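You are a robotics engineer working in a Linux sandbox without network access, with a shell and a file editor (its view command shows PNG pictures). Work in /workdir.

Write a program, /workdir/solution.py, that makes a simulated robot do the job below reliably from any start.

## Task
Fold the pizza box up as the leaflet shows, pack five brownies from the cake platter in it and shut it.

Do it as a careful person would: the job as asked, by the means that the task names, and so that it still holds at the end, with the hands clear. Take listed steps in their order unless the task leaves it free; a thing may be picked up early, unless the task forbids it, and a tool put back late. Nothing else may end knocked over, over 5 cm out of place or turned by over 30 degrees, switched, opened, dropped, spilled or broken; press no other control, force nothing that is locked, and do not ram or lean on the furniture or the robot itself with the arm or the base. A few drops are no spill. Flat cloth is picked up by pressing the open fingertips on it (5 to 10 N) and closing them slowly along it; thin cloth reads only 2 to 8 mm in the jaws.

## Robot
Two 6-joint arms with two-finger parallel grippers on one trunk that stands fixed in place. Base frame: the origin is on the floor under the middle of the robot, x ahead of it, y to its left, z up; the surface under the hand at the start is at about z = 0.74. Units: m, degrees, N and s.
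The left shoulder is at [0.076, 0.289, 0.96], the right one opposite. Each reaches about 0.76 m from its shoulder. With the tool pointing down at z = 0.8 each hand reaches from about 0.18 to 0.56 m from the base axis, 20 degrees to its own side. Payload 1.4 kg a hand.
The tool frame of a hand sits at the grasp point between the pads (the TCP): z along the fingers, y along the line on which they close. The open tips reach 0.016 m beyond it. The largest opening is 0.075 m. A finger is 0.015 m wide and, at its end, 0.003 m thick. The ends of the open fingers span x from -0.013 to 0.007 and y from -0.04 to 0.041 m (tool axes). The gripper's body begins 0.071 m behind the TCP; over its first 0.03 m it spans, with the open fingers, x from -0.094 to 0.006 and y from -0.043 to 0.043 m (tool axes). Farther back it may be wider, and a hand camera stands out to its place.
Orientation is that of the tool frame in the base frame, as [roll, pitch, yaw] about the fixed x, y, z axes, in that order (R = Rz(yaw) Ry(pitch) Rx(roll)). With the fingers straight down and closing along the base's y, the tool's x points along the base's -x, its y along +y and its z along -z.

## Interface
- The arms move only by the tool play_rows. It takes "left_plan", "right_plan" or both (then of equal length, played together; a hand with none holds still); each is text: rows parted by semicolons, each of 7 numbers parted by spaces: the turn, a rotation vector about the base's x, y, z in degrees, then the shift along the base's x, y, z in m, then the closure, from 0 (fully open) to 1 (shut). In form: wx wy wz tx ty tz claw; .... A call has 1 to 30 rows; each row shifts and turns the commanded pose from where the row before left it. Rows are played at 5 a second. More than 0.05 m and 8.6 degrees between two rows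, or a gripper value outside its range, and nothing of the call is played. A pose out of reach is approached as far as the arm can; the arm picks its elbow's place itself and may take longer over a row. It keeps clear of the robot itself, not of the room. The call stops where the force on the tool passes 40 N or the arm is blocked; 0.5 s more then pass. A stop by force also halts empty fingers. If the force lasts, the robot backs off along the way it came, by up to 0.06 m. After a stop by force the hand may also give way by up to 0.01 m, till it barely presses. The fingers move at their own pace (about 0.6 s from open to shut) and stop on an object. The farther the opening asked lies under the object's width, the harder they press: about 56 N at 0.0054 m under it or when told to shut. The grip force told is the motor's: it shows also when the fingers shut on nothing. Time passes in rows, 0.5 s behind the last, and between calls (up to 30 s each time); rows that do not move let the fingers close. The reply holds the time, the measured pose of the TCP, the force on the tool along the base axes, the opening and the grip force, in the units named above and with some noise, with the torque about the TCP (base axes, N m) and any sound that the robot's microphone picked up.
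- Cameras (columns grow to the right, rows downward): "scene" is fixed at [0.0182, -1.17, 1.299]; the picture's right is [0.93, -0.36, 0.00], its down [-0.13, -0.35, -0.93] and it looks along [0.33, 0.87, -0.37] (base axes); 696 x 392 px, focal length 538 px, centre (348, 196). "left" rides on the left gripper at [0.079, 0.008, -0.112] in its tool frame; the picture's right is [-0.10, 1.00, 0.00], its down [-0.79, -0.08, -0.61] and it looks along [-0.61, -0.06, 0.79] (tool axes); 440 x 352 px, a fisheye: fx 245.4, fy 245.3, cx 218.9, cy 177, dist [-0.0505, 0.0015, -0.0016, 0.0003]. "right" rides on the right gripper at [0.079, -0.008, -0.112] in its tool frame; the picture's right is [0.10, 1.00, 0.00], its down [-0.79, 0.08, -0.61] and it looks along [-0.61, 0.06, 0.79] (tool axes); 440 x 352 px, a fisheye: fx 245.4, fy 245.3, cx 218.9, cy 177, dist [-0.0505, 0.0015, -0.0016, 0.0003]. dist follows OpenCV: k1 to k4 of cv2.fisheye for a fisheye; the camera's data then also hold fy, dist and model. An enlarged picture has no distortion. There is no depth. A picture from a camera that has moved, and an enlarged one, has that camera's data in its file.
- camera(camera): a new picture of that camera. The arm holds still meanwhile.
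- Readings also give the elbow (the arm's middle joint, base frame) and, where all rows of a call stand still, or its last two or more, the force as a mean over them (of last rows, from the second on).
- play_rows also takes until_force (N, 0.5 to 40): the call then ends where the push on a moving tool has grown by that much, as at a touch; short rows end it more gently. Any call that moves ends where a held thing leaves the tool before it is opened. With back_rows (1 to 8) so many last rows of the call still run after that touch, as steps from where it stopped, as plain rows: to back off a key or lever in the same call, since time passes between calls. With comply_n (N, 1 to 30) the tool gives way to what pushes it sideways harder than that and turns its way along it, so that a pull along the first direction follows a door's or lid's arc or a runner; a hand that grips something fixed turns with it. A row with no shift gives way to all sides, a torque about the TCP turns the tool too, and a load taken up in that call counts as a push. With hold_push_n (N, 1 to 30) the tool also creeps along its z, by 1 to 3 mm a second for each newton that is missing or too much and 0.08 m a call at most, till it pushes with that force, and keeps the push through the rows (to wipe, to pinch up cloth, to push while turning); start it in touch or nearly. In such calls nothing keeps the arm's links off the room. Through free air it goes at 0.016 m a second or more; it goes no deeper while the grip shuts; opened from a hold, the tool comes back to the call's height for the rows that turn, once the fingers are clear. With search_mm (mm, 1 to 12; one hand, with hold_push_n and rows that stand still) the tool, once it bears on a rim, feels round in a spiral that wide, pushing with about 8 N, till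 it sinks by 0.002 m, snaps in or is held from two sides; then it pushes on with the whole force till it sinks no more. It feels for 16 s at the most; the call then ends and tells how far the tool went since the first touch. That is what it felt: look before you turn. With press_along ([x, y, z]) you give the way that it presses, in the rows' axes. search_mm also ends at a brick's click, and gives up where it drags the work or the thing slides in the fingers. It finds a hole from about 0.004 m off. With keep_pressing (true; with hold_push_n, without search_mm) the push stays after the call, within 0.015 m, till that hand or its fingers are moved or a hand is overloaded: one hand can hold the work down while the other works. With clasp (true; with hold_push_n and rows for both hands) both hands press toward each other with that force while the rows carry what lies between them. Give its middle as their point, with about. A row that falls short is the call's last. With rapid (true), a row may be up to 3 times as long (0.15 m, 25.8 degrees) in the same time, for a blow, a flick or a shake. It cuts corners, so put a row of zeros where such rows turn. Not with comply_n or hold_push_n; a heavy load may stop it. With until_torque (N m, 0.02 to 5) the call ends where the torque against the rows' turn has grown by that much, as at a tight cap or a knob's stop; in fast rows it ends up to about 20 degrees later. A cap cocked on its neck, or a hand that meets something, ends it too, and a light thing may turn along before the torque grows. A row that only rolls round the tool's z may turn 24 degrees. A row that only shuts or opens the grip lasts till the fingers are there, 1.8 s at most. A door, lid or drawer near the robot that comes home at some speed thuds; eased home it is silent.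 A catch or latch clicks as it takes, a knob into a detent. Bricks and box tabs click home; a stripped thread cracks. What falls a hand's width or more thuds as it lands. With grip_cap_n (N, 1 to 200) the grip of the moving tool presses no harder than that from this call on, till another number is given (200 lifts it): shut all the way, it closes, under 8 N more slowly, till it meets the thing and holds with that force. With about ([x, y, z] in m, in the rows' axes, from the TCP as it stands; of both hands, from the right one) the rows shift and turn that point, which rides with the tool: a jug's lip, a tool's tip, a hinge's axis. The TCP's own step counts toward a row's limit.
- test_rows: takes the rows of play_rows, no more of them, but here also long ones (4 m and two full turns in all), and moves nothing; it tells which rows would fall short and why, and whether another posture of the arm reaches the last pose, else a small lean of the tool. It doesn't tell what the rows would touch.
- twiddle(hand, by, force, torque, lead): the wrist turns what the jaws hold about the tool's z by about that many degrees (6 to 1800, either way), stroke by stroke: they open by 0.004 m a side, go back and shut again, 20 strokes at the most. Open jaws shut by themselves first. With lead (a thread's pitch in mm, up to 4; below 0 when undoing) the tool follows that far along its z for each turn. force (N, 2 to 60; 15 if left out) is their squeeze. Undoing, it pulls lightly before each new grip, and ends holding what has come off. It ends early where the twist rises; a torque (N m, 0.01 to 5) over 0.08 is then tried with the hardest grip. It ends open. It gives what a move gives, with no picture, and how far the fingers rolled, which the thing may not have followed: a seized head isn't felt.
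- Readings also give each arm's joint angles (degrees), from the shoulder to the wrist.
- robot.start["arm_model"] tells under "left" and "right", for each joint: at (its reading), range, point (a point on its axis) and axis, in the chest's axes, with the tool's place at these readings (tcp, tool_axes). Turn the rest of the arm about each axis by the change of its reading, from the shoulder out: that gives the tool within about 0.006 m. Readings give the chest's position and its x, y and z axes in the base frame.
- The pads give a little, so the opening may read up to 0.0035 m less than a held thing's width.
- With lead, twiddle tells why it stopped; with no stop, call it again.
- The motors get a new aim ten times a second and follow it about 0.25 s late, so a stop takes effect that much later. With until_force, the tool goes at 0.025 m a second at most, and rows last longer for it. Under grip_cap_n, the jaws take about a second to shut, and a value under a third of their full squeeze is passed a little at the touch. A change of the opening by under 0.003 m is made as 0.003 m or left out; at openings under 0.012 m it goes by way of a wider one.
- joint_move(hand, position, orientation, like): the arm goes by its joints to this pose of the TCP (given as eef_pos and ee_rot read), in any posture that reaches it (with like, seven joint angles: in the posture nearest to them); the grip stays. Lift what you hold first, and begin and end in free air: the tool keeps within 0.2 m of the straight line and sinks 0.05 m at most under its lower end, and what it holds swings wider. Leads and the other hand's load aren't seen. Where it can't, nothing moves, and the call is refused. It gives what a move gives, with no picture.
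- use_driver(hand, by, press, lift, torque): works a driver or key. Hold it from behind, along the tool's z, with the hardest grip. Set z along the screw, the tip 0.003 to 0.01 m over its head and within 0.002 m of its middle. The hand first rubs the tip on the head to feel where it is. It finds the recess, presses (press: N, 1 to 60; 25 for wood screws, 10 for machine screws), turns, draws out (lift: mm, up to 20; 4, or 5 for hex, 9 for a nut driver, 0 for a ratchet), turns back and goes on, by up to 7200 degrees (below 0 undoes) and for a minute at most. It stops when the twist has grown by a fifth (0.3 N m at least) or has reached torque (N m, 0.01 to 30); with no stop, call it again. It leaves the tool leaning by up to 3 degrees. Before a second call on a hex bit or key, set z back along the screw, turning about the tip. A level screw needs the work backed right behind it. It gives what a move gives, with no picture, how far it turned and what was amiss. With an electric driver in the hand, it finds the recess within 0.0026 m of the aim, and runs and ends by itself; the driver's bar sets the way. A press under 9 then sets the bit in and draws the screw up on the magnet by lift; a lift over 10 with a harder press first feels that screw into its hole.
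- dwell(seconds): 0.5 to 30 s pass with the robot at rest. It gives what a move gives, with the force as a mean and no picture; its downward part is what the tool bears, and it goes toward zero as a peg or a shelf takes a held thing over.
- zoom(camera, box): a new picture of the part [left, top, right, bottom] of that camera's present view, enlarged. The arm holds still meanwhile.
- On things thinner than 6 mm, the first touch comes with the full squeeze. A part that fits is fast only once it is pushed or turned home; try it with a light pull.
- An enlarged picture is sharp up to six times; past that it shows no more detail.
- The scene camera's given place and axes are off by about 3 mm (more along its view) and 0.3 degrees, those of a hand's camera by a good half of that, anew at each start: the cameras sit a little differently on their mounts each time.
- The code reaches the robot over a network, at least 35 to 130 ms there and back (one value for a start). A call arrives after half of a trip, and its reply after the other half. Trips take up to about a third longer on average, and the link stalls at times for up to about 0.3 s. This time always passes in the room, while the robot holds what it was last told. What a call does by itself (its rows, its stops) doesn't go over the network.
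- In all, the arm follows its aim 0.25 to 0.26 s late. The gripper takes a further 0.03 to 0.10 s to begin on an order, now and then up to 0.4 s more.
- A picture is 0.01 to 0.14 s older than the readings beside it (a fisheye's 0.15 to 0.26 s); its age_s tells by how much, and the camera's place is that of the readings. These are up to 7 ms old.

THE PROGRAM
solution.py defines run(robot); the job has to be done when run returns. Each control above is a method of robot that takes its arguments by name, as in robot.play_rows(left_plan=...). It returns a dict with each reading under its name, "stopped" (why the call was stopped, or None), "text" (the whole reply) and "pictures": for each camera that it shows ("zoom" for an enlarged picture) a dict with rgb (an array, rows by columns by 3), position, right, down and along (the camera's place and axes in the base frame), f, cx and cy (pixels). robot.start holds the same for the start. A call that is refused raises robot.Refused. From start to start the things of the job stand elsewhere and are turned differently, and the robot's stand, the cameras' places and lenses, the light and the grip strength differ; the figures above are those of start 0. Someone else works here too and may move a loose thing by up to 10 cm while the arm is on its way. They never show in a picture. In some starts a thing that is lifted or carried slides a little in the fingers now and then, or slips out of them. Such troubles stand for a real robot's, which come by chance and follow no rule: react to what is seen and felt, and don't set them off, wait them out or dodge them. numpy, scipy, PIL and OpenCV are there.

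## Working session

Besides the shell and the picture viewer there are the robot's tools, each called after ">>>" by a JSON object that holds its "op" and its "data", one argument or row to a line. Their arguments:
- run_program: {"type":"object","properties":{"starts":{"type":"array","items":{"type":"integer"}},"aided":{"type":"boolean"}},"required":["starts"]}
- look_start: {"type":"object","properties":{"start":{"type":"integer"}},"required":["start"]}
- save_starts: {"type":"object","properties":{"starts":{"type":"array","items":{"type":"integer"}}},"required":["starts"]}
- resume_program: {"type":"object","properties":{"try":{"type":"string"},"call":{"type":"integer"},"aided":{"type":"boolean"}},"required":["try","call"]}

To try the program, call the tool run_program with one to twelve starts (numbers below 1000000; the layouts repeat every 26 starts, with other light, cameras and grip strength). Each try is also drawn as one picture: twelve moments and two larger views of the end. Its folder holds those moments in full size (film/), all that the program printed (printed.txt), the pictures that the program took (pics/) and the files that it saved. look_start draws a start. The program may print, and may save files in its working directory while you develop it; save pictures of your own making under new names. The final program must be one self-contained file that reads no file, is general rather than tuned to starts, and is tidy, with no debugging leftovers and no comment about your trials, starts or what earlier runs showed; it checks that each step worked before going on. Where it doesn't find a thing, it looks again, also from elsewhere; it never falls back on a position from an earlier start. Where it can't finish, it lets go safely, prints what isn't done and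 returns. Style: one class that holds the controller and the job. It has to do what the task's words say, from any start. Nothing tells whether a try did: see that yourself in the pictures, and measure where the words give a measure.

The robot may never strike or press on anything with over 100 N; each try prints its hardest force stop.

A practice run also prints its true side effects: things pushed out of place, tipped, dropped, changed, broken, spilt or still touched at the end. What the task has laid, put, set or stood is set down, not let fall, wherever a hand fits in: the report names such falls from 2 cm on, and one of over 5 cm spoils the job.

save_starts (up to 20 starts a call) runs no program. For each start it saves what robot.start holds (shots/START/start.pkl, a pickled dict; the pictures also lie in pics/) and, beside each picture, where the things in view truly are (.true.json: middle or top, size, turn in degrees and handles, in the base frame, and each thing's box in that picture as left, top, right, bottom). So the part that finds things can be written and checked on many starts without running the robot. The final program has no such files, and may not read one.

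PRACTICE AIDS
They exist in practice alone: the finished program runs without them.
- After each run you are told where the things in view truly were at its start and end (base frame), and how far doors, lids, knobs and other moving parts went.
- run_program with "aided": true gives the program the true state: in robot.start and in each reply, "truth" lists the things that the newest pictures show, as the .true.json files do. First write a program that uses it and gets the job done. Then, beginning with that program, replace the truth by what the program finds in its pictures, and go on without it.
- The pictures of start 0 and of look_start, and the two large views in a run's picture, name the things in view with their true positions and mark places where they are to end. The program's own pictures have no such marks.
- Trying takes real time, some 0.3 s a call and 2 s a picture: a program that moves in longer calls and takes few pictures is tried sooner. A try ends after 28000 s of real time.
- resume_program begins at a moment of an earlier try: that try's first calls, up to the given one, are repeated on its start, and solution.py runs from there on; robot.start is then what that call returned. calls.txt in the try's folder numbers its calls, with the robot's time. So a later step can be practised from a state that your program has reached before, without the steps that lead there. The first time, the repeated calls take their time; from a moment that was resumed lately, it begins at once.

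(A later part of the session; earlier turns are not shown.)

```bash
cd /workdir && cat src/e_two.py && cat dev/mk.sh && cat /tmp/e.py
```

```text
    # ------------------------------------------------------------ lifting a panel off the table

    def pinch_way(self, hinge, along, tool, lean=0.0, width=None, press=0, up=0.0, squeeze=0.0):
        """The jaws are astride of a panel that lies nearly flat, with the inner fingertip on the panel's parent."""
        panel, span = PANELS[hinge], BREADTH[hinge] * cos(self.angle(hinge)) + 0.005
        inset = min(OPEN - span, 0.017 if self.angle(hinge) < 7 else OPEN)
        width = width or inset + span
        spot = panel.hinge + along * np.abs(cross(panel.outward, Z)) - inset * panel.outward + (CARD + up) * Z
        return self.way(spot, turn(cross(panel.outward, Z), lean) @ tool, width - squeeze,
                        TIP - np.sign(tool[:, 1] @ panel.outward) * (width / 2 + 0.001) * Y,
                        -press * (Z + 0.1 * (lean > 3) * panel.outward))

    def pinch_phases(self, hinge, along, tool):
        """Waypoints to come over a flat panel, to press beside its crease, and to come away after leaning over."""
        at = partial(self.pinch_way, hinge, along, tool)
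        return [[at(up=0.085), at(up=0.012)], [at(up=up) for up in (0.008, 0.004, 0)] + [at(press=press) for press in (4, 9, 14)],
                [at(35, 0.07, 7)], [at(35, OPEN, 3), at(35, OPEN, up=0.006), at(17, OPEN, up=0.03), at(0, OPEN, up=0.085)]]

    def pinch(self, choice):
        """Lift a panel's edge: catch it with the outer fingertip, and lean the hand over on the inner one."""
        hand, (above, down, ease, away), (hinge, _, tool) = choice.hand, choice.phases(), choice.phases.args
        at, rest, breadth = partial(self.pinch_way, *choice.phases.args), self.angle(hinge), BREADTH[hinge]
        cap, press = 14 if rest < 7 else 10, 22
        self.settle({hand: above[1:]}, 0.0025)
        self.move({hand: down}, still=1)
        tilt = (-2.2 - np.degrees(self.in_box(hand, TIP)[1][2, 1]) * np.sign(tool[:, 1] @ PANELS[hinge].outward)) * (rest < 7)
        self.move({hand: [at(tilt / 2, press=14), at(tilt, press=15), at(tilt, press=19), at(tilt, press=press)]})
        self.move({hand: [at(tilt, above[0].width - 0.005, press, squeeze=0.013)]}, still=2, grip_cap_n=cap)
        inset, share = self.width(hand) - breadth * cos(rest), np.linspace(0, 1, 10)[1:]
        height = np.minimum(breadth * sin(rest) + inset * sin(35 * share), 0.8 * breadth)
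        widths = inset * cos(35 * share) + np.sqrt(breadth ** 2 - height ** 2)
        asked = np.maximum(widths - 0.008 - 0.004 * share, 0.046)
        self.move({hand: [at(lean, width, press, squeeze=width - goal) for lean, width, goal in zip(35 * share, widths, asked)]},
                  step=0.05, grip_cap_n=cap)
        self.settle({hand: ease + away}, 0.03, grip_cap_n=200)
        self.disturb(0.004, 1.5)
        self.expect(hinge, max(rest, 0) + 12, 12)
        self.look(hand)

    # ------------------------------------------------------------ the sides

    @staticmethod
    def side_choices(phases, side, pitches=(0, 12, 25)):
        """Ways to work on a side: with either hand, somewhere along it, the tool leaning toward the hand's own side."""
        return [Choice(15 * abs(along) + 0.08 * pitch + (yaw == 90 * SIDE[hand]), hand,
                       partial(phases, side, along, turn(X, -SIDE[hand] * pitch) @ attitude(yaw)))
                for hand, along, yaw, pitch in product(HANDS, (0, 0.035, -0.035, 0.07, -0.07), (90, -90), pitches)]

    def side_way(self, side, along, tool, angle, depth, moment=0, press=2):
        """The shut jaws hold a side at an angle, their tips so far from its crease."""
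        panel = PANELS[side]
        swing = turn(cross(panel.outward, Z), angle - 90)
        way = self.way(panel.hinge + along * Y + CARD / 2 * Z + depth * swing[:, 2], swing @ tool, 0, force=-press * Z)
        return way._replace(wrench=way.wrench + np.r_[NONE, moment * self.box_frame()[1] @ cross(panel.outward, Z)])

    def grip_phases(self, side, along, tool):
        """Waypoints to come astride of a side whose edge is off the table, and to shut the jaws, which stands it up."""
        panel, rest = PANELS[side], self.angle(side)
        edge, height = BREADTH[side] * cos(rest) + 0.01, np.clip(BREADTH[side] * sin(rest) - 0.019, 0.004, 0.02)

        bear = np.interp(rest, (30, 60), (6, 0))

        def at(share, up=0.0, press=0):
            width = share * min(edge + 0.02, OPEN)
            return self.way(panel.hinge + along * Y + (0.003 + share * (edge - 0.003)) * panel.outward + (height + up) * Z,
                            turn(cross(Z, panel.outward), 4 * share) @ tool, width,
                            TIP + np.sign(tool[:, 1] @ panel.outward) * width / 2 * Y, -press * Z)

        return [[at(1, 0.09), at(1, 0.04), at(1)], [at(share, press=bear) for share in np.linspace(7 / 8, 0, 8)]
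                + [self.side_way(side, along, tool, 90, height + 0.004, press=bear)]]

    TWIST = 150

    def twist_side_phases(self, side, along, tool, depth=0.02):
        """Waypoints to turn a gripped side over till its ears meet the floor, and to stand it up again."""
        at = partial(self.side_way, side, along, tool, depth=depth)
        return [[at(angle, moment=np.interp(angle, (90, 125, 150), (0.1, 0.25, 0.5))) for angle in np.linspace(90, self.TWIST, 7)],
                [at(angle) for angle in (130, 110, 90)]]

    def grip_side(self, choice):
        """Take hold of a side and tell whether that worked."""
        hand, (above, shut) = choice.hand, choice.phases()
        self.settle({hand: above[1:2]}, 0.003)
        self.move({hand: above[2:]}, step=0.02, still=1)
        self.move({hand: shut[:-1]}, grip_cap_n=30)
        self.move({hand: shut[-1:]}, still=2, grip_cap_n=200)
        self.disturb(0.006, 2)
        if self.layers(hand) == 1:
            self.aim[hand] = self.side_way(*choice.phases.args, 90, self.depth(hand))._replace(wrench=shut[-1].wrench)
            self.move({hand: [self.side_way(*choice.phases.args, 90, self.depth(hand))]})
            return True
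        self.release(hand)
        self.expect(choice.phases.args[0], self.angle(choice.phases.args[0]) + 10, 12)
        return False

    def depth(self, hand):
        """How far the fingertips are over the crease of the upright side that they grip."""
        return self.in_box(hand, TIP)[0][2] - CARD / 2

    def layers(self, hand):
        """How many layers of card a hand's shut jaws hold."""
        return np.searchsorted([0.001, 0.0036, 0.009], self.width(hand))

    def twist_side(self, side, then):
        """Grip a side, turn it over so far that it springs back upright, and leave the box ready for what comes then."""
        places, effort = self.places()
        grips = [grip for grip in self.side_choices(self.grip_phases, side) if self.plan([grip])[0] > -8] or self.side_choices(self.grip_phases, side)
        twists = [grip._replace(phases=partial(self.twist_side_phases, *grip.phases.args)) for grip in grips]
        twist = self.plan(twists, places, effort)[1]
        grip = self.arrange([grips[twists.index(twist)]._replace(cost=-8)])
        if self.grip_side(grip):
            depth = self.depth(grip.hand)
            self.take_along(grip.hand, [twist])
            over, back = twist.phases(depth=depth)
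            self.move({grip.hand: over}, still=3)
            self.move({grip.hand: back}, still=1)
            self.expect(side, 80, 4)
            if self.layers(grip.hand) == 1:
                self.take_along(grip.hand, then)
            else:
                self.expect(side, 65, 18)
            self.release(grip.hand)
            for ear in EARS:
                if PANELS[ear].parent == side:
                    self.expect(ear, -15, 12)
        self.look(grip.hand)

    def fold_sides(self):
        """The side comes first whose edge is best within reach, and that lets the other one be brought there."""
        sides = SIDES[::1 if self.table_edge < 0.205 else -1]
        pinches = [self.side_choices(self.pinch_phases, side, (0,)) for side in sides]
        for side, choices, then in zip(sides, pinches, (pinches[1], self.wall_choices())):
            for _ in range(9):
                if self.angle(side) < 16:
                    self.pinch(self.arrange(choices))
                elif self.angle(side) < 71:
                    self.twist_side(side, then)
            if self.angle(side) < 66:
                raise GiveUp('the %s does not stay up' % side)

    # ------------------------------------------------------------ the ears

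    def posed(self, name, angles):
        """Rotation and shift that take a panel from the flat blank into the box frame, with some hinges at these angles."""
        folds = self.state[FOLDS].copy()
        folds[[HINGES.index(hinge) for hinge in angles]] = np.radians(list(angles.values()))
        return (part[NAMES.index(name)] for part in fold_blank(folds))

    def behind(self, ear, angle, tool, lever, off, push):
        """The waypoint at which the shut fingers touch the back of an ear, so far from its crease."""
        panel, (rotation, shift) = PANELS[ear], self.posed(ear, {ear: angle})
        tip, back = rotation @ (panel.hinge + lever * panel.outward) + shift, -rotation[:, 2]
        tip[2] = max(tip[2] + np.interp(angle, (-10, 30), (0.008, 0)), 0.02)
        normals, distances = finger_faces(0)
        edge = (RIM_POINT[RIM_PANEL == NAMES.index(ear)] @ rotation.T + shift - tip) @ tool + TIP
        rates = normals @ (back @ tool)
        crossings = (edge @ normals.T - distances) / np.where(np.abs(rates) < 1e-6, 1e-6, rates)
        enter, leave = np.where(rates > -1e-6, crossings, -1).max(1), np.where(rates > -1e-6, 1, crossings).min(1)
        clear = max([np.abs(back @ tool) @ vec(0.008, 0.003, 0), *leave[leave > enter]])
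        return self.way(tip + (clear + CARD / 2 + off) * back, tool, 0, force=-push * back)

    def ear_phases(self, ear, pitch):
        """Waypoints to come down behind an ear, to push it right over, and to let it spring back."""
        start, sense, end = self.angle(ear), np.sign(PANELS[ear].hinge[:2]).prod(), EAR_PUSH[ear.split()[1]]

        def at(angle, off=0.0, push=0.0):
            yaw = np.interp(angle, (-25, 5, 30, 150), (0, -25, -25, 5) if 'near' in ear else (0, 0, 0, 25))
            lever = min(np.interp(angle, (70, 130), (0.054, 0.049)), np.interp(angle - start, (-4, 0, 25), (0.026, 0.042, 0.054)))
            return self.behind(ear, angle, turn(Y, -pitch) @ attitude(sense * yaw), lever, off, push)

        down = at(start - np.clip(2 * self.doubt(ear), 4, 20), 0.009)
        return [[lifted(down, 0.08), lifted(down, 0.04), down],
                [at(angle, push=np.interp(angle - start, (0, 30, 190), (0.3, 0.9, 1.9))) for angle in np.linspace(start, end, end // 12)],
                [at(0.85 * end, 0.003), at(0.7 * end, 0.006), at(0.58 * end, 0.009), lifted(at(0.58 * end, 0.009), 0.08)]]

    def fold_ear(self, ear):
        """Push an ear in with one hand, while the other holds the box down."""
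        hand = 'left' if 'front' in ear else 'right'
        if hand in self.bracing:
            self.let_go()
        choices = [Choice(0.15 * pitch, hand, partial(self.ear_phases, ear, pitch)) for pitch in (0, 12, 24)]
        above, over, back = self.arrange(choices, braced=True).phases()
        self.settle({hand: above[1:2]}, 0.004)
        self.move({hand: above[2:] + over}, step=0.025, still=2)
        self.settle({hand: back}, 0.03)
        self.disturb(0.003, 1)
        self.expect(ear, EAR_PUSH[ear.split()[1]] / 2, 20)
        self.look(hand)

    def fold_ears(self):
        for ear in EARS * 3:
            if self.angle(ear) < 0.4 * EAR_PUSH[ear.split()[1]]:
                self.fold_ear(ear)
        if min(map(self.angle, EARS)) < 45:
            raise GiveUp('an ear does not stay folded in')

    def inspect(self, guesses):
        """Look at the whole box from above, and measure the hinges that have a guess (angle, spread) anew."""
        self.let_go()
        self.glide('left', self.way(vec(0, 0.13, 0.15), attitude(-80), OPEN))
        for hinge, guess in guesses.items():
            self.expect(hinge, *guess)
        self.look('left')
        for hinge in guesses:
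            if self.doubt(hinge) > 5:
                self.expect(hinge, self.angle(hinge), 4.5)
#!/bin/bash
cd /workdir; cat src/[a-y]_*.py dev/wrap.py $1 > solution.py; cp solution.py /tmp/job.py; python3 -m py_compile solution.py && rm -rf __pycache__
def run(robot): main(robot, lambda j: j.go(), retire=True)
```

```bash
cd /workdir && sed -n 1,150p src/a_head.py
```

```text
"""Fold a pizza box from its flat blank, pack five brownies in it and shut it.

Frames: "base" is the robot's frame. The "box" frame sits on the table under the middle of the box's floor,
with X across the box (away from the robot), Y toward its front wall and Z up. Lengths are in m, forces in N,
angles in degrees except in the arm's joints and in the estimator's state, which are in radians.
"""
import re
from collections import namedtuple
from functools import partial
from itertools import product

import cv2
import numpy as np
from scipy.ndimage import center_of_mass, map_coordinates
from scipy.spatial.transform import Rotation

HANDS = ('left', 'right')
OTHER = {'left': 'right', 'right': 'left'}
SIDE = {'left': 1, 'right': -1}
EYE = X, Y, Z = np.eye(3)
SKEW = np.cross(EYE, EYE[:, None]).reshape(3, 9)
TABLE = 0.74
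CARD = 0.003
OPEN = 0.075
TIP = np.array([-0.001, 0, 0.016])      # between the fingers' ends, in the tool frame
NONE = np.zeros(3)


# ---------------------------------------------------------------- rotations

def vec(*values):
    return np.array(values, float)


def spin(rotvec):
    """Rotation matrix of a rotation vector in radians. Like the functions of the arms, it also takes stacks."""
    angle = np.sqrt(np.square(rotvec).sum(-1))[..., None, None] + 1e-12
    skew = (rotvec @ SKEW).reshape(*angle.shape[:-2], 3, 3) / angle
    return EYE + np.sin(angle) * skew + (1 - np.cos(angle)) * (skew @ skew)


def turn(axis, degrees):
    return spin(np.radians(degrees)[..., None] * axis)


def apply(matrix, vector):
    return (matrix @ vector[..., None])[..., 0]


def undo(matrix):
    return np.swapaxes(matrix, -1, -2)


def cross(a, b):
    a, b = np.asarray(a), np.asarray(b)
    return a[..., [1, 2, 0]] * b[..., [2, 0, 1]] - a[..., [2, 0, 1]] * b[..., [1, 2, 0]]


def rotvec_of(matrix):
    return Rotation.from_matrix(matrix).as_rotvec()


def cos(degrees):
    return np.cos(np.radians(degrees))


def sin(degrees):
    return np.sin(np.radians(degrees))


def attitude(yaw=0, pitch=0, roll=0):
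    """Tool pointing down. At yaw 0 it closes along Y, with its camera toward -X; pitch swings the tips to +X."""
    return turn(Z, yaw) @ turn(Y, -pitch) @ turn(X, roll) @ np.diag([-1.0, 1.0, -1.0])


# ---------------------------------------------------------------- the arms

UPPER_ARM, FOREARM, WRIST, ELBOW_BEND = 0.264, 0.25224, 0.074, np.radians(13.76)
WRIST_TO_TCP = vec(0.044, 0, 0.1663)
JOINT_RANGE = np.radians([[-148, 148], [-88, 118], [2, 175], [-88, 88], [-88, 88], [-118, 118]])
STIFFNESS = vec(80, 80, 80, 10, 10, 10)                    # of the motors, N m / rad
BORNE = np.triu(np.ones((6, 6))) * vec(0, 1.5, 1.0, 0.45, 0.4, 0.8)      # the links' masses that each joint bears
FLEX = 0.07                                                # of the links, as a share of the motors' give
MOST_STRAIN = 0.084                                        # a command farther from the tool counts as a blocked arm
FRICTION_LAG = np.radians([0.23, 0.6, 0.36, 0.28, 0.35, 0.28])
# The robot keeps the commanded hand (these points of it, in the tool frame) away from a ledge of its trunk.
HULL = np.array([[x, side * y, z] for side in (-1, 1) for x, y, z in (
    (0.004, 0.04, 0.012), (0.004, 0.05, -0.03), (-0.035, 0.054, -0.029), (-0.093, 0.06, -0.063), (0.004, 0.061, -0.058),
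    (-0.092, 0.023, -0.095), (0.004, 0.035, -0.104), (0.042, 0.003, -0.135), (0.097, 0.002, -0.124), (-0.052, 0.036, -0.203))])
LEDGE = vec(0, 0, 0.8295), vec(0.144, 1, 0.0255)           # its middle and half size
COLUMN = vec(0, 0, -0.03), vec(0.05, 0.06, 0.09)           # the same for the foot of each arm, from its root
POLE = vec(-0.055, 0)                                      # an upright between the arms
LEDGE_GAP = 0.024


def outside(points, middle, half):
    """How far points are from a box."""
    x, y, z = (np.abs(points[..., k] - middle[..., k]) - half[..., k] for k in range(3))
    return np.sqrt(sum(np.maximum(part, 0) ** 2 for part in (x, y, z))) + np.minimum(np.maximum(np.maximum(x, y), z), 0)


def finger_faces(width):
    """The wedge that holds both fingers, in the tool frame: outward normals and their distances."""
    normals = np.array([[0, 0, 1], [1, 0, 0], [-1, 0, 0.6], [0, 1, 0.2], [0, -1, 0.2], [0, 0, -1]])
    lengths = np.linalg.norm(normals, axis=1)
    return normals / lengths[:, None], vec(0.016, 0.007, 0.0196, width / 2 + 0.0062, width / 2 + 0.0062, 0.071) / lengths


def forward(root, q):
    """TCP position and orientation, Jacobian, the joints' torque from the arm's weight, and spots on the forearm."""
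    q = np.moveaxis(q, -1, 0)[..., None]
    swing = spin(q[0] * Z)
    outward, across, up = swing[..., 0], swing[..., 1], swing[..., 2]
    shoulder = root + 0.02 * outward
    elbow = shoulder + UPPER_ARM * (np.sin(q[1]) * outward + np.cos(q[1]) * Z)
    slope = q[1] + q[2] - ELBOW_BEND
    wrist = elbow + FOREARM * (np.sin(slope) * outward + np.cos(slope) * Z)
    link = swing @ spin((q[1] + q[2] + q[3]) * Y)
    centre = wrist + WRIST * link[..., 2]
    tool = link @ spin(q[4] * X) @ spin(q[5] * Z)
    tcp = centre + tool @ WRIST_TO_TCP
    points = np.stack([shoulder - 0.02 * outward, shoulder, elbow, wrist, centre, centre], -2)
    axes = np.stack([up, across, across, across, link[..., 0], tool[..., 2]], -2)
    jacobian = undo(np.concatenate([cross(axes, tcp[..., None, :] - points), axes], -1))
    middles = np.stack([shoulder, (shoulder + elbow) / 2, (elbow + wrist) / 2, centre, centre, (centre + tcp) / 2], -2)
    moments = BORNE @ middles - BORNE.sum(1)[:, None] * points
    forearm = np.stack([wrist + share * (elbow - wrist) for share in (0, 0.2, 0.44)], -2)
    return tcp, tool, jacobian, (cross(moments, -9.8 * Z) * axes).sum(-1), forearm


def inverse(root, tcp, tool):
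    """Joint angles for a TCP pose, and how many m of reach are to spare."""
    x, y, z = np.moveaxis(tcp - tool @ WRIST_TO_TCP - root, -1, 0)
    swing = np.arctan2(y, x)
    local = spin(-swing[..., None] * Z) @ tool
    pitch = np.arctan2(local[..., 0, 2], local[..., 2, 2]) % (2 * np.pi)
    out, up = np.hypot(x, y) - 0.02 - WRIST * np.sin(pitch), z - WRIST * np.cos(pitch)
    bend = np.arccos(np.clip((out ** 2 + up ** 2 - UPPER_ARM ** 2 - FOREARM ** 2) / (2 * UPPER_ARM * FOREARM), -1, 1))
    shoulder = np.arctan2(out, up) - np.arctan2(FOREARM * np.sin(bend), UPPER_ARM + FOREARM * np.cos(bend))
    elbow = bend + ELBOW_BEND
    q = np.stack([swing, shoulder, elbow, pitch - shoulder - elbow, -np.arcsin(np.clip(local[..., 1, 2], -1, 1)),
                  np.arctan2(local[..., 1, 0], local[..., 1, 1])], -1)
    return q, UPPER_ARM + FOREARM - np.hypot(out, up)


# ---------------------------------------------------------------- the blank

Panel = namedtuple('Panel', 'parent hinge outward outline')
```

```bash
cd /workdir && cat src/c_move.py src/d_job.py
```

```text
    def snap(self, hand):
        return self.robot.camera(camera=hand)['pictures'][hand]

    def overhead(self, hand, x, y, height, yaw, pitch):
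        """Take a hand to a view of the table; y and yaw are given as for the left hand."""
        self.glide(hand, Way(vec(x, y * SIDE[hand], TABLE + height), attitude(yaw * SIDE[hand], pitch), OPEN, np.zeros(6)))

    def look(self, hand):
        """Find the box from where the hand is, or else from farther off."""
        for view in (None, (0.28, 0.1, 0.22, 0, -6), (0.3, 0.25, 0.23, -40, -3), (0.3, 0, 0.2, -20, 0), (0.4, 0.2, 0.2, -70, 0)):
            if view:
                self.let_go()
                self.overhead(hand, *view)
            picture = self.snap(hand)
            if self.observe(hand, picture):
                return picture
        raise GiveUp('the box is not to be seen')

    # ------------------------------------------------------------ what the arms can reach

    def way(self, point, tool, width, tip=TIP, force=NONE, at=None):
        """A waypoint, given in the box frame: the tool's point tip is there, and pushes with force (or at does)."""
        origin, axes = self.box_frame()
        tool = axes @ tool
        arm, force = np.broadcast_arrays(tool @ (tip if at is None else at), force @ axes.T)
        return Way(origin + point @ axes.T - tool @ tip, tool, width, np.concatenate([force, cross(arm, force)], -1))

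    def carried(self, way, place):
        """The waypoint as it would be if the box stood at this place (x, y, yaw)."""
        swing = spin((place[..., 2:] - self.state[BOX][2]) * Z)
        return Way(place * [1, 1, 0] + TABLE * Z + apply(swing, way.tcp - self.box_frame()[0]), swing @ way.tool, way.width,
                   np.concatenate([apply(swing, way.wrench[..., :3]), apply(swing, way.wrench[..., 3:])], -1))

    def motor_angles(self, hand, way):
        """The joints' readings at a waypoint, how far the command must lie beyond them, and the reach to spare."""
        errors = self.state[ARM[hand]]
        q, spare = inverse(self.root[hand] + errors[12:15], way.tcp, way.tool)
        jacobian, weight = forward(self.root[hand], q)[2:4]
        give = apply(undo(jacobian), way.wrench) / STIFFNESS
        strain = np.linalg.norm(apply(jacobian[..., :3, :], give), axis=-1)
        give = give * (MOST_STRAIN / np.maximum(strain, MOST_STRAIN))[..., None]
        return q - errors[:6] - errors[6:12] * weight + FLEX * give, give, np.minimum(spare - 0.004, 0.4 * (0.125 - strain))

    def margin(self, hand, way):
        """How far a waypoint is within the arm's limits, in degrees of its joints or in mm."""
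        q, give, spare = self.motor_angles(hand, way)
        tcp, tool, *_, forearm = forward(self.root[hand], q + give)
        hull = tcp[..., None, :] + HULL @ undo(tool)
        ledge = (outside(hull, *LEDGE) - LEDGE_GAP - 0.012 * (np.abs(hull[..., 1]) > 0.22)).min(-1)
        ledge = np.minimum(ledge, outside(hull - self.root[hand], *COLUMN).min(-1) - LEDGE_GAP)
        for points, gap in ((hull, 0.046), (forearm, 0.09)):
            ledge = np.minimum(ledge, np.linalg.norm(points[..., :2] - POLE, axis=-1).min(-1) - gap)
        joints = [np.minimum(a - JOINT_RANGE[:, 0], JOINT_RANGE[:, 1] - a).min(-1) for a in (q, q + give)]
        elbow = np.minimum(q, q + give)[..., 2] - ELBOW_BEND - np.radians(8)
        return np.minimum(1000 * np.minimum(spare, ledge - self.shy[hand]), np.degrees(np.min([elbow, *joints], 0)))

    def leeway(self, way, points):
        """The gap in mm between a hand at a waypoint and points that are given in the box frame."""
        origin, axes = self.box_frame()
        local = (origin + np.r_[points, [-Z]] @ axes.T - way.tcp[..., None, :]) @ way.tool
        body = np.minimum(outside(local, vec(-0.044, 0, -0.13), vec(0.05, 0.06, 0.07)),
                          outside(local, vec(0.05, 0, -0.125), vec(0.05, 0.02, 0.025)))
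        local[..., 1] = np.abs(np.abs(local[..., 1]) - np.asarray(way.width)[..., None] / 2)
        normals, distances = finger_faces(0)
        return 1000 * np.minimum((local @ normals.T - distances).max(-1), body).min(-1)

    # ------------------------------------------------------------ moving the arms

    def rebase(self, hand, width, stopped=False):
        """Take the arm's present pose as the start of its next move. After a stop the robot does so, too."""
        q = inverse(self.root[hand], *self.read_pose(hand))[0]
        lag = 0 * q if stopped else inverse(self.root[hand], *self.command[hand])[0] - q
        self.lag[hand] = np.clip(lag, -2.5 * FRICTION_LAG, 2.5 * FRICTION_LAG)
        self.joints[hand], self.command[hand] = q, forward(self.root[hand], q + self.lag[hand])[:2]
        self.aim[hand] = Way(*self.true_pose(hand), width, np.zeros(6))

    def row_count(self, hand, way, step, by_joints):
        ends = sum(self.motor_angles(hand, stack([self.aim[hand], way]))[:2])
        tcp, tool = forward(self.root[hand], ends)[:2]
        swing = np.abs(ends[1] - ends[0]).max() / 0.23 if by_joints else np.linalg.norm(rotvec_of(tool[1] @ tool[0].T)) / 0.115
        return int(max(np.linalg.norm(tcp[1] - tcp[0]) / step, abs(way.width - self.aim[hand].width) / step, swing)) + 1

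    def row(self, hand, way, share, by_joints):
        """The row that goes on to this share of the leg to a waypoint. It allows for the joints' give and friction."""
        start = self.aim[hand]
        tcp, width, wrench = (start[k] + share * (way[k] - start[k]) for k in (0, 2, 3))
        if by_joints:
            first, last = sum(self.motor_angles(hand, stack([start, way]))[:2])
            q, give = first + (last - first) * (1 - np.cos(np.pi * share) + 2 * share) / 4, 0
        else:
            tool = spin(share * rotvec_of(way.tool @ start.tool.T)) @ start.tool
            q, give, _ = self.motor_angles(hand, Way(tcp, tool, width, wrench))
        lag, change = self.lag[hand], q - self.joints[hand]
        most = np.maximum(FRICTION_LAG, np.abs(lag) - 0.2 * np.abs(change))
        self.lag[hand] = np.clip(lag + 6 * change, -np.where(lag < 0, most, FRICTION_LAG), np.where(lag > 0, most, FRICTION_LAG))
        (from_tcp, from_tool), (tcp, tool) = self.command[hand], forward(self.root[hand], q + give + self.lag[hand])[:2]
        self.joints[hand], self.command[hand] = q, (tcp, tool)
        return np.r_[np.degrees(rotvec_of(tool @ from_tool.T)), tcp - from_tcp, np.clip(1 - width / OPEN, 0, 1)]

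    def move(self, plans, step=0.035, still=0, by_joints=False, **options):
        """Play each hand's waypoints, in step with the other's. Tells whether they were played to their end."""
        rows, legs = [], []
        last = max(map(len, plans.values())) - 1
        for leg in range(last + 1):
            ends = {hand: ways[min(leg, len(ways) - 1)] for hand, ways in plans.items()}
            count = max(self.row_count(hand, end, step, by_joints) for hand, end in ends.items())
            easing = [count - 0.25] * bool(still and leg == last)
            for share in np.r_[1:count, easing, count] / count:
                row = np.array([self.row(hand, end, share, by_joints) for hand, end in ends.items()])
                size = max(np.linalg.norm(row[:, :3], axis=1).max() / 8.5, np.linalg.norm(row[:, 3:6], axis=1).max() / 0.049)
                parts = int(size / (3 if by_joints else 1)) + 1
                rows += [row / ([parts] * 6 + [1])] * parts
                legs += [leg] * parts
            self.aim.update(ends)
        rows = np.array(rows + [rows[-1] * ([0] * 6 + [1])] * still)
        if still:                                          # the fingers answer sooner than the arm
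            rows[1:, :, 6] = rows[:-1, :, 6].copy()
        for first in range(0, len(rows), 30):
            texts = {hand + '_plan': ';'.join(' '.join('%.5f' % value for value in row) for row in rows[first:first + 30, number])
                     for number, hand in enumerate(plans)}
            self.reading = self.robot.play_rows(**texts, **options, **({'rapid': True} if by_joints else {}))
            self.clicks += self.reading['text'].count('click')
            stopped, short = self.reading['stopped'], re.search(r'out of reach[^(]*\(row (\d+)', self.reading['text'])
            if stopped:
                self.recover(plans)
                slipped = re.search(r'row (\d+).*held thing left', stopped)
                leg = legs[min(first + int(slipped.group(1)), len(legs)) - 1] if slipped else None
                return bool(slipped) and self.move({hand: ways[min(leg, len(ways) - 1):] for hand, ways in plans.items()},
                                                   step, still, by_joints, **options)
            if short:
                for number, hand in enumerate(plans):
                    self.take_back(hand, rows[first + int(short.group(1)) - 1:, number])
                return False
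        return True

    def take_back(self, hand, rows):
        """Strike from the record of a hand's command the rows that were not played: all but a part of the first."""
        told = re.search(hand + r' hand out of reach(.*?)short by ([\d.]+) m and ([\d.]+) deg', self.reading['text'])
        lacking = np.hypot(float(told.group(2)), 0.002 * float(told.group(3))) if told else 0
        rows[0] *= lacking / max(np.linalg.norm(rows[0, :6] * np.repeat([0.002, 1], 3)), lacking, 1e-6)
        self.shy[hand] += 0.001 * bool(told and 'meet the robot' in told.group(1))
        (tcp, tool), held = self.command[hand], self.aim[hand]
        for row in rows[::-1]:
            tcp, tool = tcp - row[3:6], spin(-np.radians(row[:3])) @ tool
        self.rebase(hand, held.width)
        self.command[hand], self.aim[hand] = (tcp, tool), self.aim[hand]._replace(wrench=held.wrench)

    def recover(self, moved):
        """After a stop, go on from where the arms are, and press on the box again."""
        for hand in HANDS:
            held = self.aim[hand]
            self.rebase(hand, held.width, stopped=True)
            if hand in self.bracing and hand not in moved:
                self.move({hand: [held._replace(tcp=self.aim[hand].tcp)]})

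    def settle(self, plans, tolerance=0.002, **options):
        """Move through free air, and correct the last pose till it is met. Tells whether it nearly is."""
        for _ in range(3):
            if self.move(plans, still=1, **options):
                for hand, ways in plans.items():
                    self.rebase(hand, ways[-1].width)
            miss = max(np.linalg.norm(self.aim[hand].tcp - ways[-1].tcp) for hand, ways in plans.items())
            if miss < tolerance:
                break
            plans, options = {hand: ways[-1:] for hand, ways in plans.items()}, {}
        return miss < max(tolerance, 0.005)

    def glide(self, hand, way, tolerance=0.02):
        """Travel to a waypoint in free air, over the top of the box. The other hand is parked first, if it is idle."""
        if OTHER[hand] not in self.bracing:
            self.park(OTHER[hand])
        return self.settle({hand: self.over_the_box(hand, way)}, tolerance, step=0.06, by_joints=True)

    def over_the_box(self, hand, way):
        height = TABLE + max(0.045 + self.rim()[:, 2].max(), 0.075)
        return [lifted(end, max(height - end.tcp[2], 0)) for end in (self.aim[hand], way) if end.tcp[2] < height - 0.01] + [way]

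    def park(self, hand):
        spot = Way(vec(0.3, 0.45 * SIDE[hand], TABLE + 0.24), attitude(), OPEN, np.zeros(6))
        if np.linalg.norm(self.aim[hand].tcp - spot.tcp) > 0.03:
            self.settle({hand: self.over_the_box(hand, spot)}, 0.03, step=0.06, by_joints=True)

    # ------------------------------------------------------------ laying the box ready for a step

    def survey(self):
        """Find the blank and the platter, and calibrate both arms on the blank from several sides."""
        first = self.search('right', self.reading['pictures']['right'])
        self.reset(BOX, first, vec(0.03, 0.03, 0.1))
        for hand in HANDS:
            self.park(OTHER[hand])
            middle = SIDE[hand] * (self.state[BOX][1] - 0.09)
            for x, y, *pose in ((0.28, 0.05, 0.22, 0, -6), (0.33, 0.17, 0.16, -80, 0), (0.36, 0.05, 0.1, 35, 5)):
                self.overhead(hand, x, np.clip(middle + y, 0.03, 0.35), *pose)
                picture = self.look(hand)
                self.learn_fingertips(hand, picture)
                self.note_brownies(hand, picture)
        if len(self.loose) < 3:
            self.seek_brownies()
        if not self.loose:
            raise GiveUp('no brownies are to be seen')
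        self.platter_edge = np.median([brownie[0] for brownie in self.loose]) - 0.036
        self.table_edge = self.platter_edge - WORK_DEPTH

    def rim(self):
        """Points on the edges of all panels, in the box frame."""
        turns, shifts = fold_blank(self.state[FOLDS])
        return apply(turns[RIM_PANEL], RIM_POINT) + shifts[RIM_PANEL]

    def obstacles(self):
        return self.rim()[self.rim()[:, 2] > 0.008][::2]

    def room(self, places):
        """How many mm the box would have to spare at these places, toward the platter and the table's edge."""
        rim, (x, _, yaw) = self.rim()[::2], places.T
        far = (np.outer(np.cos(yaw), rim[:, 0]) - np.outer(np.sin(yaw), rim[:, 1]) - 0.008 * (rim[:, 2] > 0.012)).max(1)
        return 1000 * np.minimum(self.platter_edge - far - x + 0.004, x + np.minimum(0.1 * np.sin(yaw), 0) - self.table_edge - 0.035)

    def over_table(self, way):
        """How many mm the fingers keep off the platter and, where they are down on the table, off its edge."""
        x, _, z = np.moveaxis(way.tcp + TIP[2] * way.tool[..., 2] - TABLE * Z, -1, 0)
        half = (np.asarray(way.width) / 2 + 0.005) * np.abs(way.tool[..., 0, 1])
        return 1000 * np.minimum(self.platter_edge - x - half + 0.5 * np.maximum(z - 0.03, 0), x - half - self.table_edge + (z > 0.008))

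    def reach(self, hand, ways, places):
        """The least margin of a hand's waypoints, were the box at each of the places."""
        there = self.carried(stack(ways), places[:, None])
        return np.minimum(self.margin(hand, there), self.over_table(there)).min(1)

    def bench(self):
        """The place of the box (x, y, yaw) where both arms reach all of it."""
        return vec(min(0.376, self.platter_edge - 0.134), 0, 0)

    def places(self, turning=True):
        """Where the box is and where else it might stand, with the effort of getting it there."""
        here = self.state[BOX]
        places = np.array([here, *product(self.bench()[0] + np.arange(-0.096, 0.15, 0.012), np.arange(-0.1, 0.21, 0.05),
                                          np.radians(range(-21, 22, 7)) if turning else here[2:])])
        places = places[(self.room(places) > 0) | np.all(places == here, 1)]
        effort = np.abs(places - here) @ [15, 10, 2] + np.any(places != here, 1) + 0.2 * np.maximum(12 - self.room(places), 0)
        return places, effort + np.abs(places - self.bench()) @ [70, 45, 25]

    def plan(self, choices, places=None, effort=0):
        """The best of the choices, where the box is or else at one of the places: its score, itself and the place."""
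        places, best = self.state[None, BOX].copy() if places is None else places, (-np.inf,)
        for choice in sorted(choices, key=lambda choice: choice.cost):
            if 12 - choice.cost - np.min(effort) > best[0]:
                phases = choice.phases()
                margin = self.reach(choice.hand, phases[0][:1] + [way for phase in phases for way in phase[::-5]], places)
                scores = np.minimum(np.minimum(margin, 12), 3 * margin) - choice.cost - effort
                best = max(best, (scores.max(), choice, places[scores.argmax()]), key=lambda entry: entry[0])
        return best

    def arrange(self, choices, braced=False):
        """Pick one of the choices, move the box to where that is in reach, and bring the hands to their posts."""
        if not braced:
            self.let_go()
        for attempt in range(5):
            score, choice, place = self.plan(choices)
            if score < -4 - 3 * attempt:
                self.let_go()
                self.make_way(choices)
                continue
            self.glide(choice.hand, choice.phases()[0][0])
            self.look(choice.hand)
            if np.linalg.norm((self.state[BOX] - place) * [1, 1, 0.2]) > 0.025:
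                self.let_go()
            elif not braced or self.bracing or self.brace(OTHER[choice.hand]):
                return choice
        raise GiveUp('the box cannot be brought to where it can be worked on')

    def make_way(self, choices):
        """Move the box to where one of the choices is in reach: by a side that is up, or else with a finger on it."""
        handles = [side for side in SIDES if self.angle(side) > 40]
        target = self.plan(choices, *self.places(bool(handles)))[2]
        movers = ([choice for side in handles for choice in self.side_choices(self.grip_phases, side)] if handles else
                  [Choice(0.1 * pitch + 20 * np.hypot(*spot), hand, partial(self.drag_phases, vec(*spot, CARD), turn(X, -SIDE[hand] * pitch) @ attitude(pitch=pitch)))
                   for hand, spot, pitch in product(HANDS, product((0, -0.05, 0.05), (0, -0.06, 0.06)), (0, 12, 24))])
        mover = self.plan([choice._replace(cost=choice.cost + self.strain(choice.hand, choice.phases()[1][-1], target[None])[0])
                           for choice in movers])[1]
        self.glide(mover.hand, mover.phases()[0][0])
        self.look(mover.hand)
        if not handles:
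            self.drag(mover, target)
        elif self.grip_side(mover):
            self.take_along(mover.hand, choices)
            self.release(mover.hand)
        self.look(mover.hand)

    def strain(self, hand, way, places):
        """A cost for the places that a hand can barely follow the box to."""
        return 2 * np.maximum(6 - self.reach(hand, [way], places), 0)

    def take_along(self, hand, choices):
        """Slide the box that a hand grips to the best place for one of the choices, and tell which that is."""
        places, effort = self.places()
        _, choice, place = self.plan(choices, places, effort + self.strain(hand, self.aim[hand], places))
        if np.any(place != self.state[BOX]):
            path = np.linspace(self.state[BOX], place, 4)[1:]
            self.move({hand: [self.carried(self.aim[hand], stop) for stop in path]}, step=0.02, still=1)
            self.state[BOX] = place
            self.disturb(0.004, 2)
        return choice

    def release(self, hand):
        """Open the jaws a little and lift them off the standing panel that they grip."""
        way = self.aim[hand]._replace(width=0.03, wrench=np.zeros(6))
        self.settle({hand: [way, way._replace(tcp=way.tcp - 0.04 * way.tool[:, 2]), lifted(way, 0.085)]}, 0.03)
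        self.disturb(0.002, 1)

    def drag_phases(self, spot, tool):
        """Waypoints to come over a spot of the box's floor, and to press on it with the shut fingers."""
        at = partial(self.way, tool=tool, width=0)
        return [[at(spot + up * Z) for up in (0.1, 0.02)],
                [at(spot + up * Z) for up in (0.012, 0.006, 0)] + [at(spot, force=-press * Z) for press in (3, 6, 10)]]

    def drag(self, choice, place):
        """Slide the flat blank to a place with a finger on it."""
        hand, (above, down) = choice.hand, choice.phases()
        self.settle({hand: above}, 0.01)
        self.move({hand: down})
        start, shift = self.true_pose(hand, loaded=True)[0], np.r_[(place - self.state[BOX])[:2], 0]
        pull = 5.5 * shift / (np.linalg.norm(shift) + 0.002) - 10 * Z
        pulling = down[-1]._replace(wrench=np.r_[pull, cross(down[-1].tool @ TIP, pull)])
        self.move({hand: [pulling, pulling._replace(tcp=pulling.tcp + 1.08 * shift)]}, step=0.014, still=2)
        end = pulling._replace(tcp=self.true_pose(hand, loaded=True)[0], wrench=0.5 * down[-1].wrench)
        self.settle({hand: [end, lifted(end, 0.006), lifted(end, 0.11)._replace(width=OPEN)]}, 0.03)
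        self.state[BOX][:2] += (end.tcp - start)[:2]
        self.disturb(0.008, 4)

    def brace_way(self, hand):
        return self.way(vec(-0.015, 0.078 * SIDE[hand], CARD), attitude(roll=-18 * SIDE[hand]), 0, force=-20 * Z)

    def brace(self, hand):
        """Hold the box's floor down with a hand's shut fingers. Tells whether they got there."""
        way = self.brace_way(hand)
        if self.settle({hand: self.over_the_box(hand, lifted(way, 0.02))}, 0.008, step=0.06, by_joints=True):
            self.move({hand: [lifted(way, height) for height in (0.012, 0.006, 0)]
                       + [way._replace(wrench=share * way.wrench) for share in (0.15, 0.35, 0.65, 1)]})
            self.bracing.add(hand)
            self.disturb(0.002, 0.5)
            self.observe(OTHER[hand], self.snap(OTHER[hand]))
        return hand in self.bracing

    def let_go(self):
        """Lift the hand that holds the box down, if one does."""
        for hand in self.bracing:
            way = self.aim[hand]._replace(tcp=self.true_pose(hand, loaded=True)[0])
            self.settle({hand: [self.aim[hand]._replace(wrench=0.4 * way.wrench), lifted(way, 0.006), lifted(way, 0.1)]}, 0.03)
            self.disturb(0.002, 0.5)
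        self.bracing.clear()
```

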